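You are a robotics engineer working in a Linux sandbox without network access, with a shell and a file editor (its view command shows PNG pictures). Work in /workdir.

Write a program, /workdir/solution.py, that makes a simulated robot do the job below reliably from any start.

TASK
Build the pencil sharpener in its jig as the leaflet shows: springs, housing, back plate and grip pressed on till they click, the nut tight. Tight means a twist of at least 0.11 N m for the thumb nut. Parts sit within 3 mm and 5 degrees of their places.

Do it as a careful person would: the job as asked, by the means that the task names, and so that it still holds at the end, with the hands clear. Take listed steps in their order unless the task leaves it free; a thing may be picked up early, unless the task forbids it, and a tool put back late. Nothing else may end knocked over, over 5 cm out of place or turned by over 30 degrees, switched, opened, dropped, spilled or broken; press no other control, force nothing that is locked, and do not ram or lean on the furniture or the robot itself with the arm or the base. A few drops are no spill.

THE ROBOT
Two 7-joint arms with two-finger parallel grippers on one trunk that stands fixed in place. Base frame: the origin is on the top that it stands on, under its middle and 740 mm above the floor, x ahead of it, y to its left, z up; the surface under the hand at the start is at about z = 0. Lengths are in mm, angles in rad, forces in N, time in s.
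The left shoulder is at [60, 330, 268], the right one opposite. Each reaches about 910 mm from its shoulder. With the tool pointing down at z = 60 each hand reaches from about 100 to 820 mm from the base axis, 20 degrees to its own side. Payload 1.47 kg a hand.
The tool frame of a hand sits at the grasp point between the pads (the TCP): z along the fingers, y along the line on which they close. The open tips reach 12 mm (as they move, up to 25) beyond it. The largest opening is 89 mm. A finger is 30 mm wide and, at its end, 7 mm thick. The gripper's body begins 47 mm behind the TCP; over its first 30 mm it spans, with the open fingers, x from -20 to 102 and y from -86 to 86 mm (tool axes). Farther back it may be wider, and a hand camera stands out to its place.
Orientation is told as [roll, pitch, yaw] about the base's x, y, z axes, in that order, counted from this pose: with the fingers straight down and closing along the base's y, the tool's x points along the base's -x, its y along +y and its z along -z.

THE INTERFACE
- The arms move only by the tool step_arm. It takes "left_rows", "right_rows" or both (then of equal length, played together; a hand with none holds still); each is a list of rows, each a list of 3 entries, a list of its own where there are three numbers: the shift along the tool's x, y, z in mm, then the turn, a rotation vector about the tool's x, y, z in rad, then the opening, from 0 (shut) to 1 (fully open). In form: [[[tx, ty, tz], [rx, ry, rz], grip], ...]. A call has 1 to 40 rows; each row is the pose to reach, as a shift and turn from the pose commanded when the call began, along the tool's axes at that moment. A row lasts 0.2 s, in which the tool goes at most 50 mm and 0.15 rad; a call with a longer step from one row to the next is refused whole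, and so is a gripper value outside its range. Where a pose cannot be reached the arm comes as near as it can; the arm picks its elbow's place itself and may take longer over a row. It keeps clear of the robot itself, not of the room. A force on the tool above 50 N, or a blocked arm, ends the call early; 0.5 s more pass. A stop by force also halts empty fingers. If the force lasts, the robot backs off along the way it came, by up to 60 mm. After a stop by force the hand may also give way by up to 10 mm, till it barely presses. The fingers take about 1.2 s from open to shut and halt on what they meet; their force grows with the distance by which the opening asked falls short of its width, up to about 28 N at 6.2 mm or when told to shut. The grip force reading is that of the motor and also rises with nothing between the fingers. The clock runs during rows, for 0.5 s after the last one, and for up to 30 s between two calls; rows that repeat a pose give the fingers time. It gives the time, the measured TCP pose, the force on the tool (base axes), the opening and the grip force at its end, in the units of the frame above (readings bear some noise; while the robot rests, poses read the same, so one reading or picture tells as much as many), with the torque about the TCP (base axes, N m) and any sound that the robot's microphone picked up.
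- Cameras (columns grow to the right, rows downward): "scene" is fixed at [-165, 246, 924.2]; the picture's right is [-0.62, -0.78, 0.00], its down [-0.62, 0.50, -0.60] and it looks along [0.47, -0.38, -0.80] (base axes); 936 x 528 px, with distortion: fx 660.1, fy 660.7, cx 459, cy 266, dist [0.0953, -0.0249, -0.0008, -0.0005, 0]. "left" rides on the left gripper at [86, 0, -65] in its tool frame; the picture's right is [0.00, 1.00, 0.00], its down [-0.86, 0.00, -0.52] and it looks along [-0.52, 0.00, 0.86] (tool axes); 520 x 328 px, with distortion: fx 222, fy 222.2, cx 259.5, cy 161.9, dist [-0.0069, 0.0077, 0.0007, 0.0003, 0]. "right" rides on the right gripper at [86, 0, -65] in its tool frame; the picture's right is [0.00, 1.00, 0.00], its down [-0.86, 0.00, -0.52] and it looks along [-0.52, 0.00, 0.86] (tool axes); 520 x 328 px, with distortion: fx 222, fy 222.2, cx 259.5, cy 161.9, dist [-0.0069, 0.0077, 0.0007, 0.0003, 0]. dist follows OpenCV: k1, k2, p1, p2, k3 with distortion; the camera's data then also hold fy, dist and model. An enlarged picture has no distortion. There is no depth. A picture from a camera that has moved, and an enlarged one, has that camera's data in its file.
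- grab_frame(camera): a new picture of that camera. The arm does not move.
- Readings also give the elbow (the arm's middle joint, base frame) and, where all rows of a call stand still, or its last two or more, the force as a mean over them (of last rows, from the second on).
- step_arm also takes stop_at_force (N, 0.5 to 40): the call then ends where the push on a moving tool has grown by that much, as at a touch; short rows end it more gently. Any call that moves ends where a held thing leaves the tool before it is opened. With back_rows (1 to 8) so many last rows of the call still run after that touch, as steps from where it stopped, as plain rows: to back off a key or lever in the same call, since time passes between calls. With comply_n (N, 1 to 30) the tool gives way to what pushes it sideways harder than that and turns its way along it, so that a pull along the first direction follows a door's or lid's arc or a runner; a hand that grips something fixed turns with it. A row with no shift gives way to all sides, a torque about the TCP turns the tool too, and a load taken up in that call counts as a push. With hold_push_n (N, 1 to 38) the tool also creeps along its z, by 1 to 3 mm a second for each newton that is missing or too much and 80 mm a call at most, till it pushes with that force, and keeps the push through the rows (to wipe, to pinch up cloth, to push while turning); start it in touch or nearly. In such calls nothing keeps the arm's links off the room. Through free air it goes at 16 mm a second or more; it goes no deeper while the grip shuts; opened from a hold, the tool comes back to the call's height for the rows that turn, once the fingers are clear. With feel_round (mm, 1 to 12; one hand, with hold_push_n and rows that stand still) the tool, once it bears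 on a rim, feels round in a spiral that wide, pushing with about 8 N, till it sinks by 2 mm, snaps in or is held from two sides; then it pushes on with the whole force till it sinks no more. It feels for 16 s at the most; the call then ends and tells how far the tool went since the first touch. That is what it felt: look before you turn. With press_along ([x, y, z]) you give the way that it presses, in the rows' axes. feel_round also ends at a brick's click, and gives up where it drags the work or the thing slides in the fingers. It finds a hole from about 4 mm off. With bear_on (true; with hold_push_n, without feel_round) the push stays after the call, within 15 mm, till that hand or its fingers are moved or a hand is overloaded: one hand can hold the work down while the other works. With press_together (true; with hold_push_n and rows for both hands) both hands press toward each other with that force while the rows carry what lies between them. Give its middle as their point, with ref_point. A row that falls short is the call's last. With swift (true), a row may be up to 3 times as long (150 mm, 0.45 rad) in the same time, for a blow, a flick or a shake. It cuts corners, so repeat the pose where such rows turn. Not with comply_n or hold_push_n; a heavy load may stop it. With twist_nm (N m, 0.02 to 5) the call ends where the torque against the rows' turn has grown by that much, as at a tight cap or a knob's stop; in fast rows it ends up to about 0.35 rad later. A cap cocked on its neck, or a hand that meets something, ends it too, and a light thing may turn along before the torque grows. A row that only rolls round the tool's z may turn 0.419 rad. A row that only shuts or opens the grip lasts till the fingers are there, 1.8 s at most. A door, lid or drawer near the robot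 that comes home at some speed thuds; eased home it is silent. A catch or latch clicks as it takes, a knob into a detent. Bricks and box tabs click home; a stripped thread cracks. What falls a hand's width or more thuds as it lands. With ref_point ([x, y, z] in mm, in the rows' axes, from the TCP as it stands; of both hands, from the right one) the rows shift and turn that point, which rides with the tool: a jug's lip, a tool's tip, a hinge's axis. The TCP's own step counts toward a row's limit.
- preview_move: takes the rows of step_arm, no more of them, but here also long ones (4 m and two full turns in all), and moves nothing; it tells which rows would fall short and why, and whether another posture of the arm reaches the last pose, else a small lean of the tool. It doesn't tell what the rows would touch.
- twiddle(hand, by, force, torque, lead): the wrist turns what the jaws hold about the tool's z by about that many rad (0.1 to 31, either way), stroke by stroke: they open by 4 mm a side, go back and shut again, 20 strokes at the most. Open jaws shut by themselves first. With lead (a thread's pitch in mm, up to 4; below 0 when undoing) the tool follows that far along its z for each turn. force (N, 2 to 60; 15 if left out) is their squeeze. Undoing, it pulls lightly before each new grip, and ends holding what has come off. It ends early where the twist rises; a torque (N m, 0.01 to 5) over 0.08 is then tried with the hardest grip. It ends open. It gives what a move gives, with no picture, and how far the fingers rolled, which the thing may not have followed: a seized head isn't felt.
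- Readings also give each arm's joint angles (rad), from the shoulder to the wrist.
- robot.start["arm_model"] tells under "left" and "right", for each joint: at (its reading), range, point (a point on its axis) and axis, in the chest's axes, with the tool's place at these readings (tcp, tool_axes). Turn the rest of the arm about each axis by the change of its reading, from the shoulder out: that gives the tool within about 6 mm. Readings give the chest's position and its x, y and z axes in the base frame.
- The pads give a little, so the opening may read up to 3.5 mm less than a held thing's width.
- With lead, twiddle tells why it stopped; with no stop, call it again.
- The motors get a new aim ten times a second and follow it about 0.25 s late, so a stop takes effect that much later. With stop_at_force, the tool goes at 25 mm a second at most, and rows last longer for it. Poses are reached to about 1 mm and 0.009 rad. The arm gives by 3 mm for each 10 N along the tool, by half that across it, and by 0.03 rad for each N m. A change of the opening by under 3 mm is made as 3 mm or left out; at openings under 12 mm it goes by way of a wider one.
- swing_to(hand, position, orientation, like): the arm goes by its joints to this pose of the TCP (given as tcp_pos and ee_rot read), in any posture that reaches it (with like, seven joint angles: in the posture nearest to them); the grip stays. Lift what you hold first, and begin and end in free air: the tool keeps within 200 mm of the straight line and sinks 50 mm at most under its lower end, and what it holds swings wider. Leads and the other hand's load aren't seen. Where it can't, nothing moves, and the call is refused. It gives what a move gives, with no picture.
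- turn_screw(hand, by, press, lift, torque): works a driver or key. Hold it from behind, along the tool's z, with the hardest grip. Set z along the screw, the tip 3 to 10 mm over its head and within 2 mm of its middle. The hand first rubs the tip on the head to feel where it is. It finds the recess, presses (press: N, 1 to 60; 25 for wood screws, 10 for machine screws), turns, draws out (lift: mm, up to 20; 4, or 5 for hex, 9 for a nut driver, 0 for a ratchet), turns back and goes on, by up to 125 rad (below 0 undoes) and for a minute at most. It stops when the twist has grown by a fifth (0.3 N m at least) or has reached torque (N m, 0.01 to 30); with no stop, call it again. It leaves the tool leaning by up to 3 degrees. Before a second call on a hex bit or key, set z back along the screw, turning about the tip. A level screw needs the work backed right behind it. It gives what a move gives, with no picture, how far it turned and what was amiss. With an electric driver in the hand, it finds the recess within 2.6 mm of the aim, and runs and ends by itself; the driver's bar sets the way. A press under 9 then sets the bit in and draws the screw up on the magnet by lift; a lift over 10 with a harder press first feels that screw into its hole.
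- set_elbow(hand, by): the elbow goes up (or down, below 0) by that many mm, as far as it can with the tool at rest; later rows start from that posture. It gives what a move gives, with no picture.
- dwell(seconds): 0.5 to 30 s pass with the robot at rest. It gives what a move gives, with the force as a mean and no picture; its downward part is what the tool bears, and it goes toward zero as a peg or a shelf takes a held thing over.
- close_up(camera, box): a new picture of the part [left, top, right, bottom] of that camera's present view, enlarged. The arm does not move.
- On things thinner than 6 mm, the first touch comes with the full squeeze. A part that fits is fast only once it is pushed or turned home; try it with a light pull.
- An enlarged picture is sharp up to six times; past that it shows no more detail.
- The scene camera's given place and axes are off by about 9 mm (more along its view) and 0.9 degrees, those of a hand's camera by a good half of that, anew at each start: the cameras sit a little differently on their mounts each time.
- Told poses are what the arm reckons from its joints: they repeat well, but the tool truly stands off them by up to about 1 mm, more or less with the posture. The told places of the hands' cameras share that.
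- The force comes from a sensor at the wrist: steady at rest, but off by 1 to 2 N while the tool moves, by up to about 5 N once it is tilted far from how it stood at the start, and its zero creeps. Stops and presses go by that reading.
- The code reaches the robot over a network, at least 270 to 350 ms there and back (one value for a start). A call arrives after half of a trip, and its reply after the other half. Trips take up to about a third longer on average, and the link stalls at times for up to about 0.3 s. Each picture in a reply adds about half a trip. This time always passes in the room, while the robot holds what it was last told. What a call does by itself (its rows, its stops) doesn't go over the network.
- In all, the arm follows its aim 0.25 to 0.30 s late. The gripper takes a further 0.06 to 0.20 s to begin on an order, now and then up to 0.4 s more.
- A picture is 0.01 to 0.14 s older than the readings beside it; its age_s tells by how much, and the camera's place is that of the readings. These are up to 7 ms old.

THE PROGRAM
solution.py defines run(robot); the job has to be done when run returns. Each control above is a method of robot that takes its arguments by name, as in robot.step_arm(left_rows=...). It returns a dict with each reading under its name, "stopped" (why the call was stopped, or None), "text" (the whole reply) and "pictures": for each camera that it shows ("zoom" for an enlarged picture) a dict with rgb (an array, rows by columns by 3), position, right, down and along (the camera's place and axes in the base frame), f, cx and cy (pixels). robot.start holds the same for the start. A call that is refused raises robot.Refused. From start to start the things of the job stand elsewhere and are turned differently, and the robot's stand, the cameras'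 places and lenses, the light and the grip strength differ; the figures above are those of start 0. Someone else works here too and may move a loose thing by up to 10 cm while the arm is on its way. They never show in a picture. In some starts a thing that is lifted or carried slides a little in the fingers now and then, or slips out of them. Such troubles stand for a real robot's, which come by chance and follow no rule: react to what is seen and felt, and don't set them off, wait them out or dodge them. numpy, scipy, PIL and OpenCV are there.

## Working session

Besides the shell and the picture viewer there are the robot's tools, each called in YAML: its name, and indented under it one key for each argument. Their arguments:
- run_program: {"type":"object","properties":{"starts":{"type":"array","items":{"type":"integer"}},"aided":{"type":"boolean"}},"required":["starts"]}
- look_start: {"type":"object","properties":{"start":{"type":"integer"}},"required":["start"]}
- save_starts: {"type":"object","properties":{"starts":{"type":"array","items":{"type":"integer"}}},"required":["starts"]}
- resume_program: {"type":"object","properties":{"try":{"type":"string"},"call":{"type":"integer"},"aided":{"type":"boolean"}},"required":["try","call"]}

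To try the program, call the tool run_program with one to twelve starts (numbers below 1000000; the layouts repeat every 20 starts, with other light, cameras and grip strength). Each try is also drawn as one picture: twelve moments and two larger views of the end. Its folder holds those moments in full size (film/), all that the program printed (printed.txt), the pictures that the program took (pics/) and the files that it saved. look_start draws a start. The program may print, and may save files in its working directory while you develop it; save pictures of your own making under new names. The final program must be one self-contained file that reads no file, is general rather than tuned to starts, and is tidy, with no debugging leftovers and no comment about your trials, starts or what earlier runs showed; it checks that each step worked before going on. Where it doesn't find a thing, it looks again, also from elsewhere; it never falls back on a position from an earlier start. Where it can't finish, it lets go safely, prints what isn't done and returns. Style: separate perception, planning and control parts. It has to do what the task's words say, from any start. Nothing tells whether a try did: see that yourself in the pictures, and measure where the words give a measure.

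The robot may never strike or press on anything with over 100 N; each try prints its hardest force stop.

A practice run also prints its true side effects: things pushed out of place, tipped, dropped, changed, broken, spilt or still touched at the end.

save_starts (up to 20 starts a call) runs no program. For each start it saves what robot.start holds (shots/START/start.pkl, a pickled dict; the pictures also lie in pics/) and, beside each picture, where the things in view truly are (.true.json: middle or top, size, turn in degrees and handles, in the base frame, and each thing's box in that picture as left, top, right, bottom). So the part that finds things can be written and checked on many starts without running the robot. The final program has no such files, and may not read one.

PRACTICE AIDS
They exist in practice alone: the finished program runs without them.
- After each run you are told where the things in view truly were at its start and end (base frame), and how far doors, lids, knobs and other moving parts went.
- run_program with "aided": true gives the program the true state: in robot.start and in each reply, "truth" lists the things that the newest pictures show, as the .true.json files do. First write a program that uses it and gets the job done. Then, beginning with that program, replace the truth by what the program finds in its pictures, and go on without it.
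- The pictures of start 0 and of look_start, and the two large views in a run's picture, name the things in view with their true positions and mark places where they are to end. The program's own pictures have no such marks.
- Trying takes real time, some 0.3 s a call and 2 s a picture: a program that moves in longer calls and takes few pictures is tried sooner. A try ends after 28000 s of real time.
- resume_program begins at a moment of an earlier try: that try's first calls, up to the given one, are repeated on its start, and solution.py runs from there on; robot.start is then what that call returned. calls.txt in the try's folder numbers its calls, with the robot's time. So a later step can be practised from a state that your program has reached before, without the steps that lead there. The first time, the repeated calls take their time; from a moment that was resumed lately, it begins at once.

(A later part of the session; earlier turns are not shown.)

run_program:
  starts: [160,161,162,164,165,166,167,168,169,170,171,173]
  aided: true

```text
start 160: the program ran to its end; ended at 1200 s after 691 calls; force stops 0; side effects: none; picture: runs/058_start160/film.png
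truly, at the start (base frame, mm): chuck middle [200.0, -7.0, 23.0], turned -58.0 degrees; front plate middle [379.0, 164.0, 29.0], turned -106.0 degrees; bush middle [273.0, -282.0, 7.0], turned -95.0 degrees; spindle middle [336.0, -254.0, 44.0], turned -87.0 degrees; fluted roller middle [338.0, -306.0, 26.0], turned -87.0 degrees; ring gear middle [260.0, -343.0, 4.0], turned -83.0 degrees; clear drawer middle [203.0, 78.0, 27.0], turned -80.0 degrees; collar middle [144.0, -174.0, 4.0], turned -107.0 degrees; crank middle [219.0, -442.0, 12.0], turned -128.0 degrees; feed spring middle [341.0, -351.0, 27.0], turned -87.0 degrees; feed spring middle [343.0, -396.0, 27.0], turned -87.0 degrees; back plate middle [314.0, 9.0, 6.0], turned -16.0 degrees; crank grip middle [378.0, -509.0, 13.0], turned -99.0 degrees; leaflet middle [540.0, -252.0, 133.0], turned -76.0 degrees; pegged block middle [339.0, -321.0, 12.0], turned -87.0 degrees
truly, at the end (base frame, mm): chuck middle [304.0, -121.0, 33.0], turned -90.0 degrees; front plate middle [270.0, -121.0, 52.0], turned -90.0 degrees; spindle middle [292.0, -120.0, 77.0], turned 180.0 degrees; fluted roller middle [285.0, -121.0, 64.0], turned -110.0 degrees; collar middle [295.0, -121.0, 95.0], turned 176.0 degrees; crank middle [272.0, -120.0, 109.0], turned 179.0 degrees; housing middle [270.0, -121.0, 57.0], turned -90.0 degrees; back plate middle [270.0, -121.0, 86.0], turned -90.0 degrees; thumb nut middle [127.0, -483.0, 7.0], turned -94.0 degrees; crank grip middle [378.0, -509.0, 13.0], turned -99.0 degrees; pegged block middle [338.0, -321.0, 12.0], turned -87.0 degrees; leaflet middle [540.0, -252.0, 133.0], turned -76.0 degrees
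Setback in 'fit the bush': dropped on purpose.
Setback in 'fit the spindle': dropped on purpose.
Setback in 'fit the roller': dropped on purpose.
Setback in 'fit the ring gear': the fingers met something beside the ring gear.
The sharpener is built.

start 161: the program ran to its end; ended at 2141 s after 1200 calls; force stops 0; side effects: cs crank is still touched; picture: runs/058_start161/film.png
truly, at the start (base frame, mm): chuck middle [134.0, -44.0, 23.0], turned -127.0 degrees; front plate middle [280.0, 174.0, 29.0], turned -70.0 degrees; bush middle [162.0, -162.0, 7.0], turned -114.0 degrees; spindle middle [386.0, -283.0, 44.0], turned -98.0 degrees; fluted roller middle [379.0, -334.0, 26.0], turned -98.0 degrees; ring gear middle [131.0, -224.0, 4.0], turned -78.0 degrees; collar middle [215.0, -284.0, 4.0], turned -74.0 degrees; crank middle [256.0, -438.0, 12.0], turned -128.0 degrees; feed spring middle [373.0, -378.0, 27.0], turned -98.0 degrees; feed spring middle [367.0, -423.0, 27.0], turned -98.0 degrees; housing middle [325.0, 273.0, 26.0], turned -81.0 degrees; back plate middle [305.0, 37.0, 6.0], turned -14.0 degrees; thumb nut middle [181.0, -415.0, 7.0], turned -99.0 degrees; crank grip middle [290.0, -355.0, 13.0], turned -85.0 degrees; leaflet middle [586.0, -147.0, 133.0], turned -81.0 degrees; pegged block middle [377.0, -349.0, 12.0], turned -98.0 degrees
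truly, at the end (base frame, mm): chuck middle [305.0, -120.0, 33.0], turned -90.0 degrees; front plate middle [271.0, -120.0, 52.0], turned -90.0 degrees; spindle middle [294.0, -120.0, 77.0], turned -179.0 degrees; crank middle [256.0, -438.0, 47.0], turned -128.0 degrees; housing middle [271.0, -120.0, 57.0], turned -91.0 degrees; thumb nut middle [181.0, -415.0, 7.0], turned -99.0 degrees; crank grip middle [290.0, -355.0, 13.0], turned -85.0 degrees; pegged block middle [377.0, -349.0, 12.0], turned -98.0 degrees; leaflet middle [586.0, -147.0, 133.0], turned -81.0 degrees
Setback in 'fit the bush': the bush catches on something.
Setback in 'fit the bush': the bush catches on something.
Setback in 'fit the drawer': dropped on purpose.
Setback in 'fit the drawer': the drawer isn't where it was.
Setback in 'fit the spindle': dropped on purpose.
Setback in 'fit the housing': dropped on purpose.
Setback in 'fit the collar': dropped on purpose.

start 162: the program ran to its end; ended at 2050 s after 1145 calls; force stops 0; side effects: cs crank is still touched; picture: runs/058_start162/film.png
truly, at the start (base frame, mm): chuck middle [138.0, -131.0, 23.0], turned -72.0 degrees; front plate middle [144.0, 110.0, 29.0], turned -92.0 degrees; bush middle [138.0, -225.0, 7.0], turned -92.0 degrees; spindle middle [317.0, -342.0, 44.0], turned -83.0 degrees; fluted roller middle [323.0, -393.0, 26.0], turned -83.0 degrees; ring gear middle [216.0, -411.0, 4.0], turned -48.0 degrees; clear drawer middle [125.0, -54.0, 27.0], turned -68.0 degrees; collar middle [231.0, -295.0, 4.0], turned -122.0 degrees; crank middle [134.0, -427.0, 12.0], turned -70.0 degrees; feed spring middle [328.0, -438.0, 27.0], turned -83.0 degrees; feed spring middle [334.0,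 -482.0, 27.0], turned -83.0 degrees; housing middle [348.0, 213.0, 26.0], turned -78.0 degrees; back plate middle [313.0, -18.0, 6.0], turned 1.0 degrees; thumb nut middle [223.0, -570.0, 7.0], turned -74.0 degrees; crank grip middle [260.0, -486.0, 13.0], turned -81.0 degrees; leaflet middle [521.0, -139.0, 133.0], turned -89.0 degrees
truly, at the end (base frame, mm): chuck middle [304.0, -170.0, 33.0], turned -90.0 degrees; front plate middle [270.0, -169.0, 52.0], turned -90.0 degrees; spindle middle [293.0, -169.0, 77.0], turned -180.0 degrees; collar middle [297.0, -169.0, 95.0], turned -158.0 degrees; crank middle [431.0, -419.0, 75.0], turned -70.0 degrees; housing middle [270.0, -169.0, 57.0], turned -90.0 degrees; back plate middle [270.0, -169.0, 86.0], turned -91.0 degrees; crank grip middle [260.0, -486.0, 13.0], turned -81.0 degrees; pegged block middle [325.0, -408.0, 12.0], turned -83.0 degrees; leaflet middle [521.0, -139.0, 133.0], turned -89.0 degrees
Setback in 'fit the chuck': the fingers met something beside the chuck.
Setback in 'fit the spring 2': dropped on purpose.
Setback in 'fit the housing': dropped on purpose.
Setback in 'fit the housing': the fingers met something beside the housing.
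Setback in 'fit the housing': a move of the right arm ended early: stopped in row 1 (right hand): the arm was blocked (forearm on something 
Setback in 'fit the housing': the drawer isn't in its seat.
Setback in 'fit the housing': the fingers met something beside the housing.
Setback in 'fit the housing': a move of the right arm ended early: stopped in row 1 (right hand): the arm was blocked (forearm on something 
Setback in 'fit the housing': the fingers met something beside the housing.
Setback in 'fit the housing': a move of the right arm ended early: stopped in row 1 (right hand): the arm was blocked (forearm on something 
Setback in 'fit the housing': the drawer isn't in its seat.
Setback in 'fit the collar': dropped on purpose.

start 164: the program ran to its end; ended at 1580 s after 865 calls; force stops 0; side effects: none; picture: runs/058_start164/film.png
truly, at the start (base frame, mm): chuck middle [101.0, -163.0, 23.0], turned -92.0 degrees; front plate middle [133.0, 114.0, 29.0], turned -102.0 degrees; bush middle [175.0, -228.0, 7.0], turned -80.0 degrees; spindle middle [404.0, -233.0, 44.0], turned -99.0 degrees; fluted roller middle [396.0, -284.0, 26.0], turned -99.0 degrees; ring gear middle [291.0, -324.0, 4.0], turned -40.0 degrees; clear drawer middle [126.0, -38.0, 27.0], turned -98.0 degrees; collar middle [188.0, -330.0, 4.0], turned -91.0 degrees; crank middle [111.0, -435.0, 12.0], turned -124.0 degrees; feed spring middle [389.0, -328.0, 27.0], turned -99.0 degrees; feed spring middle [382.0, -373.0, 27.0], turned -99.0 degrees; housing middle [319.0, 247.0, 26.0], turned -76.0 degrees; back plate middle [351.0, 15.0, 6.0], turned -24.0 degrees; thumb nut middle [340.0, -441.0, 7.0], turned -126.0 degrees; crank grip middle [181.0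, -537.0, 13.0], turned -123.0 degrees; leaflet middle [549.0, -62.0, 133.0], turned -89.0 degrees
truly, at the end (base frame, mm): chuck middle [304.0, -170.0, 33.0], turned -90.0 degrees; front plate middle [270.0, -170.0, 52.0], turned -90.0 degrees; spindle middle [292.0, -169.0, 77.0], turned -178.0 degrees; fluted roller middle [285.0, -170.0, 64.0], turned -118.0 degrees; collar middle [296.0, -169.0, 95.0], turned -35.0 degrees; crank middle [273.0, -169.0, 109.0], turned -178.0 degrees; housing middle [270.0, -170.0, 57.0], turned -90.0 degrees; back plate middle [270.0, -170.0, 86.0], turned -90.0 degrees; thumb nut middle [340.0, -441.0, 7.0], turned -126.0 degrees; crank grip middle [181.0, -537.0, 13.0], turned -123.0 degrees; pegged block middle [393.0, -298.0, 12.0], turned -99.0 degrees; leaflet middle [549.0, -62.0, 133.0], turned -89.0 degrees
Setback in 'fit the spindle': dropped on purpose.
Setback in 'fit the spindle': the spindle isn't where it was.
Setback in 'fit the housing': dropped on purpose.
Setback in 'fit the collar': dropped on purpose.
The sharpener is built.

start 165: the program ran to its end; ended at 1004 s after 606 calls; force stops 0; side effects: none; picture: runs/058_start165/film.png
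truly, at the start (base frame, mm): chuck middle [170.0, -14.0, 23.0], turned -75.0 degrees; front plate middle [241.0, 166.0, 29.0], turned -81.0 degrees; bush middle [110.0, -104.0, 7.0], turned -68.0 degrees; spindle middle [319.0, -236.0, 44.0], turned -87.0 degrees; fluted roller middle [322.0, -287.0, 26.0], turned -87.0 degrees; ring gear middle [139.0, -233.0, 4.0], turned -63.0 degrees; clear drawer middle [130.0, 78.0, 27.0], turned -120.0 degrees; collar middle [219.0, -269.0, 4.0], turned -74.0 degrees; feed spring middle [324.0, -332.0, 27.0], turned -87.0 degrees; feed spring middle [326.0, -377.0, 27.0], turned -87.0 degrees; housing middle [295.0, 292.0, 26.0], turned -114.0 degrees; back plate middle [308.0, 32.0, 6.0], turned 14.0 degrees; crank grip middle [240.0, -520.0, 13.0], turned -117.0 degrees; leaflet middle [520.0, -140.0, 133.0], turned -100.0 degrees; pegged block middle [322.0, -302.0, 12.0], turned -87.0 degrees
truly, at the end (base frame, mm): chuck middle [304.0, -120.0, 33.0], turned -90.0 degrees; front plate middle [270.0, -120.0, 52.0], turned -90.0 degrees; spindle middle [293.0, -120.0, 77.0], turned -179.0 degrees; collar middle [296.0, -120.0, 95.0], turned -49.0 degrees; crank middle [273.0, -121.0, 109.0], turned -179.0 degrees; housing middle [270.0, -120.0, 57.0], turned -90.0 degrees; back plate middle [270.0, -120.0, 86.0], turned -90.0 degrees; thumb nut middle [129.0, -393.0, 7.0], turned -93.0 degrees; crank grip middle [240.0, -520.0, 13.0], turned -117.0 degrees; leaflet middle [520.0, -140.0, 133.0], turned -100.0 degrees; pegged block middle [322.0, -302.0, 12.0], turned -87.0 degrees
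Setback in 'fit the ring gear': dropped on purpose.
The sharpener is built.

start 166: the program ran to its end; ended at 1432 s after 824 calls; force stops 0; side effects: none; picture: runs/058_start166/film.png
truly, at the start (base frame, mm): chuck middle [113.0, -67.0, 23.0], turned -101.0 degrees; front plate middle [203.0, 130.0, 29.0], turned -94.0 degrees; bush middle [122.0, -236.0, 7.0], turned -108.0 degrees; spindle middle [288.0, -339.0, 44.0], turned -80.0 degrees; fluted roller middle [297.0, -390.0, 26.0], turned -80.0 degrees; ring gear middle [161.0, -436.0, 4.0], turned -80.0 degrees; clear drawer middle [114.0, 17.0, 27.0], turned -106.0 degrees; collar middle [214.0, -322.0, 4.0], turned -88.0 degrees; crank middle [72.0, -426.0, 12.0], turned -117.0 degrees; feed spring middle [305.0, -434.0, 27.0], turned -80.0 degrees; feed spring middle [313.0, -479.0, 27.0], turned -80.0 degrees; housing middle [233.0, 226.0, 26.0], turned -70.0 degrees; back plate middle [278.0, 4.0, 6.0], turned -16.0 degrees; thumb nut middle [326.0, -542.0, 7.0], turned -56.0 degrees; crank grip middle [381.0, -509.0, 13.0], turned -101.0 degrees; leaflet middle [499.0, -226.0, 133.0], turned -77.0 degrees
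truly, at the end (base frame, mm): chuck middle [254.0, -170.0, 33.0], turned -90.0 degrees; front plate middle [220.0, -170.0, 52.0], turned -90.0 degrees; spindle middle [242.0, -171.0, 77.0], turned -174.0 degrees; collar middle [246.0, -171.0, 95.0], turned -90.0 degrees; crank middle [223.0, -173.0, 109.0], turned -173.0 degrees; housing middle [220.0, -170.0, 57.0], turned -90.0 degrees; back plate middle [220.0, -170.0, 86.0], turned -90.0 degrees; crank grip middle [381.0, -509.0, 13.0], turned -101.0 degrees; leaflet middle [499.0, -226.0, 133.0], turned -77.0 degrees; pegged block middle [300.0, -405.0, 12.0], turned -80.0 degrees
Setback in 'fit the drawer': the drawer isn't between the fingers.
Setback in 'fit the spindle': dropped on purpose.
Setback in 'fit the roller': dropped on purpose.
Setback in 'fit the back plate': dropped on purpose.
The sharpener is built.

start 167: the program ran to its end; ended at 2089 s after 1094 calls; force stops 0; side effects: none; picture: runs/058_start167/film.png
truly, at the start (base frame, mm): chuck middle [137.0, 16.0, 23.0], turned -72.0 degrees; front plate middle [135.0, 215.0, 29.0], turned -78.0 degrees; bush middle [284.0, -141.0, 7.0], turned -81.0 degrees; spindle middle [403.0, -212.0, 44.0], turned -113.0 degrees; fluted roller middle [383.0, -260.0, 26.0], turned -113.0 degrees; ring gear middle [71.0, -223.0, 4.0], turned -74.0 degrees; clear drawer middle [67.0, 123.0, 27.0], turned -119.0 degrees; collar middle [222.0, -189.0, 4.0], turned -129.0 degrees; crank middle [250.0, -253.0, 12.0], turned -117.0 degrees; feed spring middle [366.0, -301.0, 27.0], turned -113.0 degrees; feed spring middle [348.0, -343.0, 27.0], turned -113.0 degrees; housing middle [331.0, 302.0, 26.0], turned -78.0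 degrees; back plate middle [293.0, 131.0, 6.0], turned 1.0 degrees; leaflet middle [558.0, 30.0, 133.0], turned -90.0 degrees; pegged block middle [377.0, -273.0, 12.0], turned -113.0 degrees
truly, at the end (base frame, mm): chuck middle [254.0, -70.0, 33.0], turned -90.0 degrees; front plate middle [220.0, -69.0, 52.0], turned -90.0 degrees; spindle middle [242.0, -70.0, 77.0], turned -175.0 degrees; collar middle [245.0, -70.0, 95.0], turned -158.0 degrees; crank middle [222.0, -72.0, 109.0], turned -175.0 degrees; housing middle [220.0, -69.0, 57.0], turned -90.0 degrees; back plate middle [220.0, -69.0, 86.0], turned -90.0 degrees; thumb nut middle [74.0, -403.0, 7.0], turned -100.0 degrees; crank grip middle [139.0, -388.0, 13.0], turned -95.0 degrees; pegged block middle [377.0, -274.0, 12.0], turned -113.0 degrees; leaflet middle [558.0, 30.0, 133.0], turned -90.0 degrees
Setback in 'fit the drawer': dropped on purpose.
Setback in 'fit the drawer': there is no way to take the drawer where it is.
Setback in 'fit the spindle': dropped on purpose.
Setback in 'fit the spindle': there is no way to take the spindle where it is.
Setback in 'fit the spindle': the spindle isn't where it was.
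Setback in 'fit the roller': dropped on purpose.
The sharpener is built.

start 168: the program ran to its end; ended at 887 s after 547 calls; force stops 0; side effects: none; picture: runs/058_start168/film.png
truly, at the start (base frame, mm): chuck middle [169.0, -10.0, 23.0], turned -91.0 degrees; front plate middle [211.0, 184.0, 29.0], turned -73.0 degrees; bush middle [147.0, -149.0, 7.0], turned -54.0 degrees; spindle middle [312.0, -240.0, 44.0], turned -79.0 degrees; fluted roller middle [321.0, -291.0, 26.0], turned -79.0 degrees; ring gear middle [137.0, -243.0, 4.0], turned -51.0 degrees; clear drawer middle [173.0, 70.0, 27.0], turned -118.0 degrees; collar middle [252.0, -303.0, 4.0], turned -107.0 degrees; crank middle [240.0, -436.0, 12.0], turned -98.0 degrees; feed spring middle [330.0, -335.0, 27.0], turned -79.0 degrees; feed spring middle [338.0, -379.0, 27.0], turned -79.0 degrees; housing middle [278.0, 280.0, 26.0], turned -88.0 degrees; back plate middle [310.0, 40.0, 6.0], turned -3.0 degrees; crank grip middle [327.0, -499.0, 13.0], turned -56.0 degrees; leaflet middle [524.0, -124.0, 133.0], turned -84.0 degrees; pegged block middle [324.0, -306.0, 12.0], turned -79.0 degrees
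truly, at the end (base frame, mm): chuck middle [305.0, -120.0, 33.0], turned -89.0 degrees; front plate middle [270.0, -119.0, 52.0], turned -90.0 degrees; spindle middle [293.0, -120.0, 77.0], turned 180.0 degrees; collar middle [296.0, -119.0, 96.0], turned -113.0 degrees; crank middle [274.0, -119.0, 109.0], turned 180.0 degrees; housing middle [270.0, -119.0, 57.0], turned -90.0 degrees; back plate middle [270.0, -119.0, 86.0], turned -90.0 degrees; thumb nut middle [125.0, -406.0, 7.0], turned -81.0 degrees; leaflet middle [524.0, -124.0, 133.0], turned -84.0 degrees; pegged block middle [324.0, -306.0, 12.0], turned -79.0 degrees
Setback in 'fit the drawer': the fingers met something beside the drawer.
The sharpener is built.

start 169: the program ran to its end; ended at 1207 s after 663 calls; force stops 0; side effects: none; picture: runs/058_start169/film.png
truly, at the start (base frame, mm): chuck middle [125.0, -40.0, 23.0], turned -82.0 degrees; front plate middle [188.0, 111.0, 29.0], turned -98.0 degrees; bush middle [124.0, -271.0, 7.0], turned -87.0 degrees; spindle middle [308.0, -315.0, 44.0], turned -81.0 degrees; fluted roller middle [316.0, -365.0, 26.0], turned -81.0 degrees; ring gear middle [167.0, -411.0, 4.0], turned -40.0 degrees; clear drawer middle [177.0, 31.0, 27.0], turned -91.0 degrees; collar middle [193.0, -294.0, 4.0], turned -94.0 degrees; crank middle [211.0, -529.0, 12.0], turned -89.0 degrees; feed spring middle [323.0, -410.0, 27.0], turned -81.0 degrees; feed spring middle [329.0, -454.0, 27.0], turned -81.0 degrees; housing middle [163.0, 212.0, 26.0], turned -104.0 degrees; back plate middle [283.0, -21.0, 6.0], turned -21.0 degrees; crank grip middle [153.0, -578.0, 13.0], turned -79.0 degrees; leaflet middle [516.0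, -199.0, 133.0], turned -81.0 degrees
truly, at the end (base frame, mm): chuck middle [254.0, -170.0, 33.0], turned -90.0 degrees; front plate middle [220.0, -170.0, 52.0], turned -90.0 degrees; bush middle [245.0, -170.0, 38.0], turned -88.0 degrees; spindle middle [340.0, -216.0, 42.0], turned 150.0 degrees; fluted roller middle [316.0, -366.0, 26.0], turned -81.0 degrees; ring gear middle [167.0, -411.0, 4.0], turned -40.0 degrees; clear drawer middle [191.0, -170.0, 50.0], turned -90.0 degrees; collar middle [193.0, -294.0, 4.0], turned -94.0 degrees; crank middle [211.0, -529.0, 12.0], turned -89.0 degrees; feed spring middle [262.0, -153.0, 46.0], turned -112.0 degrees; feed spring middle [229.0, -186.0, 46.0], turned -109.0 degrees; housing middle [163.0, 212.0, 26.0], turned -104.0 degrees; back plate middle [283.0, -21.0, 6.0], turned -21.0 degrees; thumb nut middle [337.0, -526.0, 7.0], turned -91.0 degrees; crank grip middle [153.0, -578.0, 13.0], turned -79.0 degrees; leaflet middle [516.0, -199.0, 133.0], turned -81.0 degrees
Setback in 'fit the chuck': dropped on purpose.
Setback in 'fit the chuck': the part slipped out of the fingers.
Setback in 'fit the spindle': dropped on purpose.
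Setback in 'fit the spindle': the fingers met something beside the spindle.
Setback in 'fit the spindle': the spindle met something above its seat.
Setback in 'fit the spindle': the spindle met something above its seat.
Setback in 'fit the spindle': the spindle met something above its seat.
Setback in 'fit the spindle': the spindle met something above its seat.
Setback in 'fit the spindle': the spindle met something above its seat.
Setback in 'fit the spindle': the spindle met something above its seat.
Setback in 'fit the spindle': the spindle met something above its seat.
Setback in 'fit the spindle': the spindle met something above its seat.
Stopped: can't fit the spindle

start 170: the program ran to its end; ended at 2025 s after 1058 calls; force stops 0; side effects: none; picture: runs/058_start170/film.png
truly, at the start (base frame, mm): chuck middle [225.0, -1.0, 23.0], turned -95.0 degrees; front plate middle [215.0, 159.0, 29.0], turned -104.0 degrees; bush middle [248.0, -220.0, 7.0], turned -89.0 degrees; spindle middle [309.0, -230.0, 44.0], turned -78.0 degrees; fluted roller middle [320.0, -281.0, 26.0], turned -78.0 degrees; ring gear middle [167.0, -366.0, 4.0], turned -48.0 degrees; clear drawer middle [143.0, -9.0, 27.0], turned -100.0 degrees; collar middle [214.0, -299.0, 4.0], turned -70.0 degrees; crank middle [227.0, -469.0, 12.0], turned -98.0 degrees; feed spring middle [329.0, -325.0, 27.0], turned -78.0 degrees; feed spring middle [339.0, -369.0, 27.0], turned -78.0 degrees; housing middle [350.0, 270.0, 26.0], turned -85.0 degrees; back plate middle [341.0, 82.0, 6.0], turned -5.0 degrees; thumb nut middle [194.0, -546.0, 7.0], turned -89.0 degrees; crank grip middle [237.0, -351.0, 13.0], turned -113.0 degrees; leaflet middle [530.0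, -234.0, 133.0], turned -100.0 degrees
truly, at the end (base frame, mm): front plate middle [271.0, -120.0, 52.0], turned -90.0 degrees; bush middle [296.0, -120.0, 38.0], turned 54.0 degrees; spindle middle [286.0, -432.0, 5.0], turned -176.0 degrees; fluted roller middle [320.0, -281.0, 26.0], turned -78.0 degrees; ring gear middle [167.0, -366.0, 4.0], turned -48.0 degrees; clear drawer middle [243.0, -120.0, 50.0], turned -90.0 degrees; collar middle [214.0, -299.0, 4.0], turned -70.0 degrees; crank middle [227.0, -469.0, 12.0], turned -98.0 degrees; feed spring middle [312.0, -103.0, 46.0], turned -111.0 degrees; feed spring middle [280.0, -136.0, 46.0], turned -116.0 degrees; housing middle [350.0, 270.0, 26.0], turned -85.0 degrees; back plate middle [341.0, 82.0, 6.0], turned -5.0 degrees; thumb nut middle [194.0, -546.0, 7.0], turned -89.0 degrees; crank grip middle [237.0, -351.0, 13.0], turned -113.0 degrees; pegged block middle [323.0, -295.0, 12.0], turned -78.0 degrees; leaflet middle [530.0, -234.0, 133.0], turned -100.0 degrees
Setback in 'fit the spring 1': dropped on purpose.
Setback in 'fit the bush': dropped on purpose.
Setback in 'fit the bush': the bush isn't where it was.
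Setback in 'fit the bush': the bush catches on something.
Setback in 'fit the bush': the bush catches on something.
Setback in 'fit the drawer': dropped on purpose.
Setback in 'fit the spindle': dropped on purpose.
Setback in 'fit the spindle': the fingers met something beside the spindle.
Setback in 'fit the spindle': the fingers met something beside the spindle.
Setback in 'fit the spindle': the spindle isn't where it was.
Setback in 'fit the spindle': the spindle isn't where it was.

start 171: the program ran to its end; ended at 1770 s after 938 calls; force stops 0; side effects: none; picture: runs/058_start171/film.png
truly, at the start (base frame, mm): chuck middle [144.0, -48.0, 23.0], turned -103.0 degrees; front plate middle [179.0, 194.0, 29.0], turned -85.0 degrees; bush middle [114.0, -161.0, 7.0], turned -88.0 degrees; spindle middle [369.0, -310.0, 44.0], turned -88.0 degrees; fluted roller middle [370.0, -362.0, 26.0], turned -88.0 degrees; ring gear middle [292.0, -296.0, 4.0], turned -87.0 degrees; clear drawer middle [226.0, -20.0, 27.0], turned -108.0 degrees; collar middle [157.0, -259.0, 4.0], turned -93.0 degrees; feed spring middle [372.0, -407.0, 27.0], turned -88.0 degrees; feed spring middle [373.0, -452.0, 27.0], turned -88.0 degrees; housing middle [323.0, 274.0, 26.0], turned -98.0 degrees; back plate middle [334.0, 49.0, 6.0], turned -25.0 degrees; crank grip middle [424.0, -428.0, 13.0], turned -88.0 degrees; pegged block middle [371.0, -377.0, 12.0], turned -88.0 degrees; leaflet middle [568.0, -10.0, 133.0], turned -77.0 degrees
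truly, at the end (base frame, mm): chuck middle [305.0, -120.0, 33.0], turned -90.0 degrees; front plate middle [271.0, -119.0, 52.0], turned -90.0 degrees; spindle middle [293.0, -119.0, 77.0], turned -180.0 degrees; fluted roller middle [286.0, -119.0, 64.0], turned -75.0 degrees; collar middle [296.0, -119.0, 95.0], turned -113.0 degrees; crank middle [273.0, -119.0, 109.0], turned -180.0 degrees; housing middle [271.0, -119.0, 57.0], turned -90.0 degrees; back plate middle [271.0, -119.0, 86.0], turned -90.0 degrees; thumb nut middle [149.0, -515.0, 7.0], turned -89.0 degrees; crank grip middle [424.0, -428.0, 13.0], turned -88.0 degrees; leaflet middle [568.0, -10.0, 133.0], turned -77.0 degrees; pegged block middle [370.0, -377.0, 12.0], turned -88.0 degrees
Setback in 'fit the front plate': the part slipped out of the fingers.
Setback in 'fit the front plate': dropped on purpose.
Setback in 'fit the front plate': the part slipped out of the fingers.
Setback in 'fit the drawer': dropped on purpose.
Setback in 'fit the drawer': the part slipped out of the fingers.
Setback in 'fit the ring gear': dropped on purpose.
Setback in 'fit the housing': dropped on purpose.
The sharpener is built.

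start 173: the program ran to its end; ended at 939 s after 591 calls; force stops 0; side effects: none; picture: runs/058_start173/film.png
truly, at the start (base frame, mm): chuck middle [140.0, -126.0, 23.0], turned -68.0 degrees; front plate middle [363.0, 146.0, 29.0], turned -90.0 degrees; bush middle [344.0, -243.0, 7.0], turned -99.0 degrees; spindle middle [335.0, -341.0, 44.0], turned -59.0 degrees; fluted roller middle [362.0, -385.0, 26.0], turned -59.0 degrees; ring gear middle [229.0, -421.0, 4.0], turned -30.0 degrees; clear drawer middle [238.0, -43.0, 27.0], turned -96.0 degrees; collar middle [201.0, -338.0, 4.0], turned -74.0 degrees; crank middle [121.0, -447.0, 12.0], turned -124.0 degrees; feed spring middle [385.0, -424.0, 27.0], turned -59.0 degrees; feed spring middle [408.0, -462.0, 27.0], turned -59.0 degrees; housing middle [280.0, 249.0, 26.0], turned -110.0 degrees; back plate middle [374.0, 14.0, 6.0], turned -23.0 degrees; thumb nut middle [143.0, -521.0, 7.0], turned -71.0 degrees; crank grip middle [357.0, -573.0, 13.0], turned -91.0 degrees; leaflet middle [580.0, -42.0, 133.0], turned -80.0 degrees
truly, at the end (base frame, mm): chuck middle [305.0, -170.0, 33.0], turned -90.0 degrees; front plate middle [271.0, -170.0, 52.0], turned -90.0 degrees; bush middle [296.0, -170.0, 38.0], turned -111.0 degrees; spindle middle [293.0, -170.0, 77.0], turned 177.0 degrees; collar middle [296.0, -170.0, 96.0], turned -64.0 degrees; crank middle [273.0, -169.0, 109.0], turned 177.0 degrees; housing middle [271.0, -170.0, 57.0], turned -90.0 degrees; back plate middle [271.0, -170.0, 86.0], turned -90.0 degrees; thumb nut middle [143.0, -521.0, 7.0], turned -71.0 degrees; crank grip middle [357.0, -573.0, 13.0], turned -91.0 degrees; pegged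 block middle [369.0, -398.0, 12.0], turned -59.0 degrees; leaflet middle [580.0, -42.0, 133.0], turned -80.0 degrees
Setback in 'fit the spring 1': dropped on purpose.
Setback in 'fit the drawer': the drawer isn't where it was.
The sharpener is built.
```

```bash
cd /workdir; for d in runs/058*; do echo "# $d $(grep PLAN $d/log.txt | cut -c1-150) $(tail -1 $d/log.txt | cut -c1-70)"; done
```

```text
# runs/058_start160 PLAN {'bush': 'B', 'spindle': 'B', 'roller': 'B'} == end call 691 t 1199.8 real 1622 cpu 195 pics 215
# runs/058_start161 PLAN {'drawer': 'B', 'spindle': 'B', 'housing': 'B', 'collar': 'B', 'grip': 'B'} == end call 1201 t 2140.6 real 2701 cpu 395 pics 328
# runs/058_start162 PLAN {'spring 2': 'B', 'housing': 'B', 'collar': 'B'} == end call 1146 t 2050.0 real 2701 cpu 391 pics 329
# runs/058_start164 PLAN {'spindle': 'B', 'housing': 'B', 'collar': 'B', 'grip': 'B'} == end call 865 t 1580.2 real 2130 cpu 338 pics 287
# runs/058_start165 PLAN {'ring gear': 'B'} == end call 606 t 1003.6 real 1316 cpu 126 pics 184
# runs/058_start166 PLAN {'spindle': 'B', 'roller': 'B', 'back plate': 'B'} == end call 824 t 1432.0 real 1962 cpu 242 pics 245
# runs/058_start167 PLAN {'drawer': 'B', 'spindle': 'B', 'roller': 'B', 'grip': 'B'} == end call 1094 t 2088.8 real 2671 cpu 516 pics 344
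# runs/058_start168 PLAN {} == end call 547 t 886.8 real 1187 cpu 106 pics 165
# runs/058_start169 PLAN {'chuck': 'B', 'spindle': 'B', 'back plate': 'B', 'grip': 'B'} == end call 663 t 1206.8 real 1744 cpu 199 pics 167
# runs/058_start170 PLAN {'spring 1': 'B', 'bush': 'B', 'drawer': 'B', 'spindle': 'B', 'grip': 'B'} == end call 1059 t 2025.3 real 2706 cpu 505 pics 295
# runs/058_start171 PLAN {'front plate': 'B', 'drawer': 'B', 'ring gear': 'B', 'housing': 'B'} == end call 938 t 1769.6 real 2298 cpu 405 pics 301
# runs/058_start173 PLAN {'spring 1': 'B'} == end call 591 t 939.2 real 1367 cpu 103 pics 176
```

```bash
cd /workdir; ls runs | tail -15; grep '^!!' runs/058_start169/log.txt | cut -c1-200 | head -40
```

```text
055_start149
056_start153
057_start149
058_start160
058_start161
058_start162
058_start164
058_start165
058_start166
058_start167
058_start168
058_start169
058_start170
058_start171
058_start173
!! Setback in 'fit the chuck': dropped on purpose. call 186
!! Setback in 'fit the chuck': the part slipped out of the fingers. call 214
!! Setback in 'fit the spindle': dropped on purpose. call 477
!! Setback in 'fit the spindle': the fingers met something beside the spindle. call 498
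!! Setback in 'fit the spindle': the spindle met something above its seat. call 571
!! Setback in 'fit the spindle': the spindle met something above its seat. call 582
!! Setback in 'fit the spindle': the spindle met something above its seat. call 593
!! Setback in 'fit the spindle': the spindle met something above its seat. call 604
!! Setback in 'fit the spindle': the spindle met something above its seat. call 615
!! Setback in 'fit the spindle': the spindle met something above its seat. call 626
!! Setback in 'fit the spindle': the spindle met something above its seat. call 637
!! Setback in 'fit the spindle': the spindle met something above its seat. call 648
!! Stopped: can't fit the spindle call 663
```

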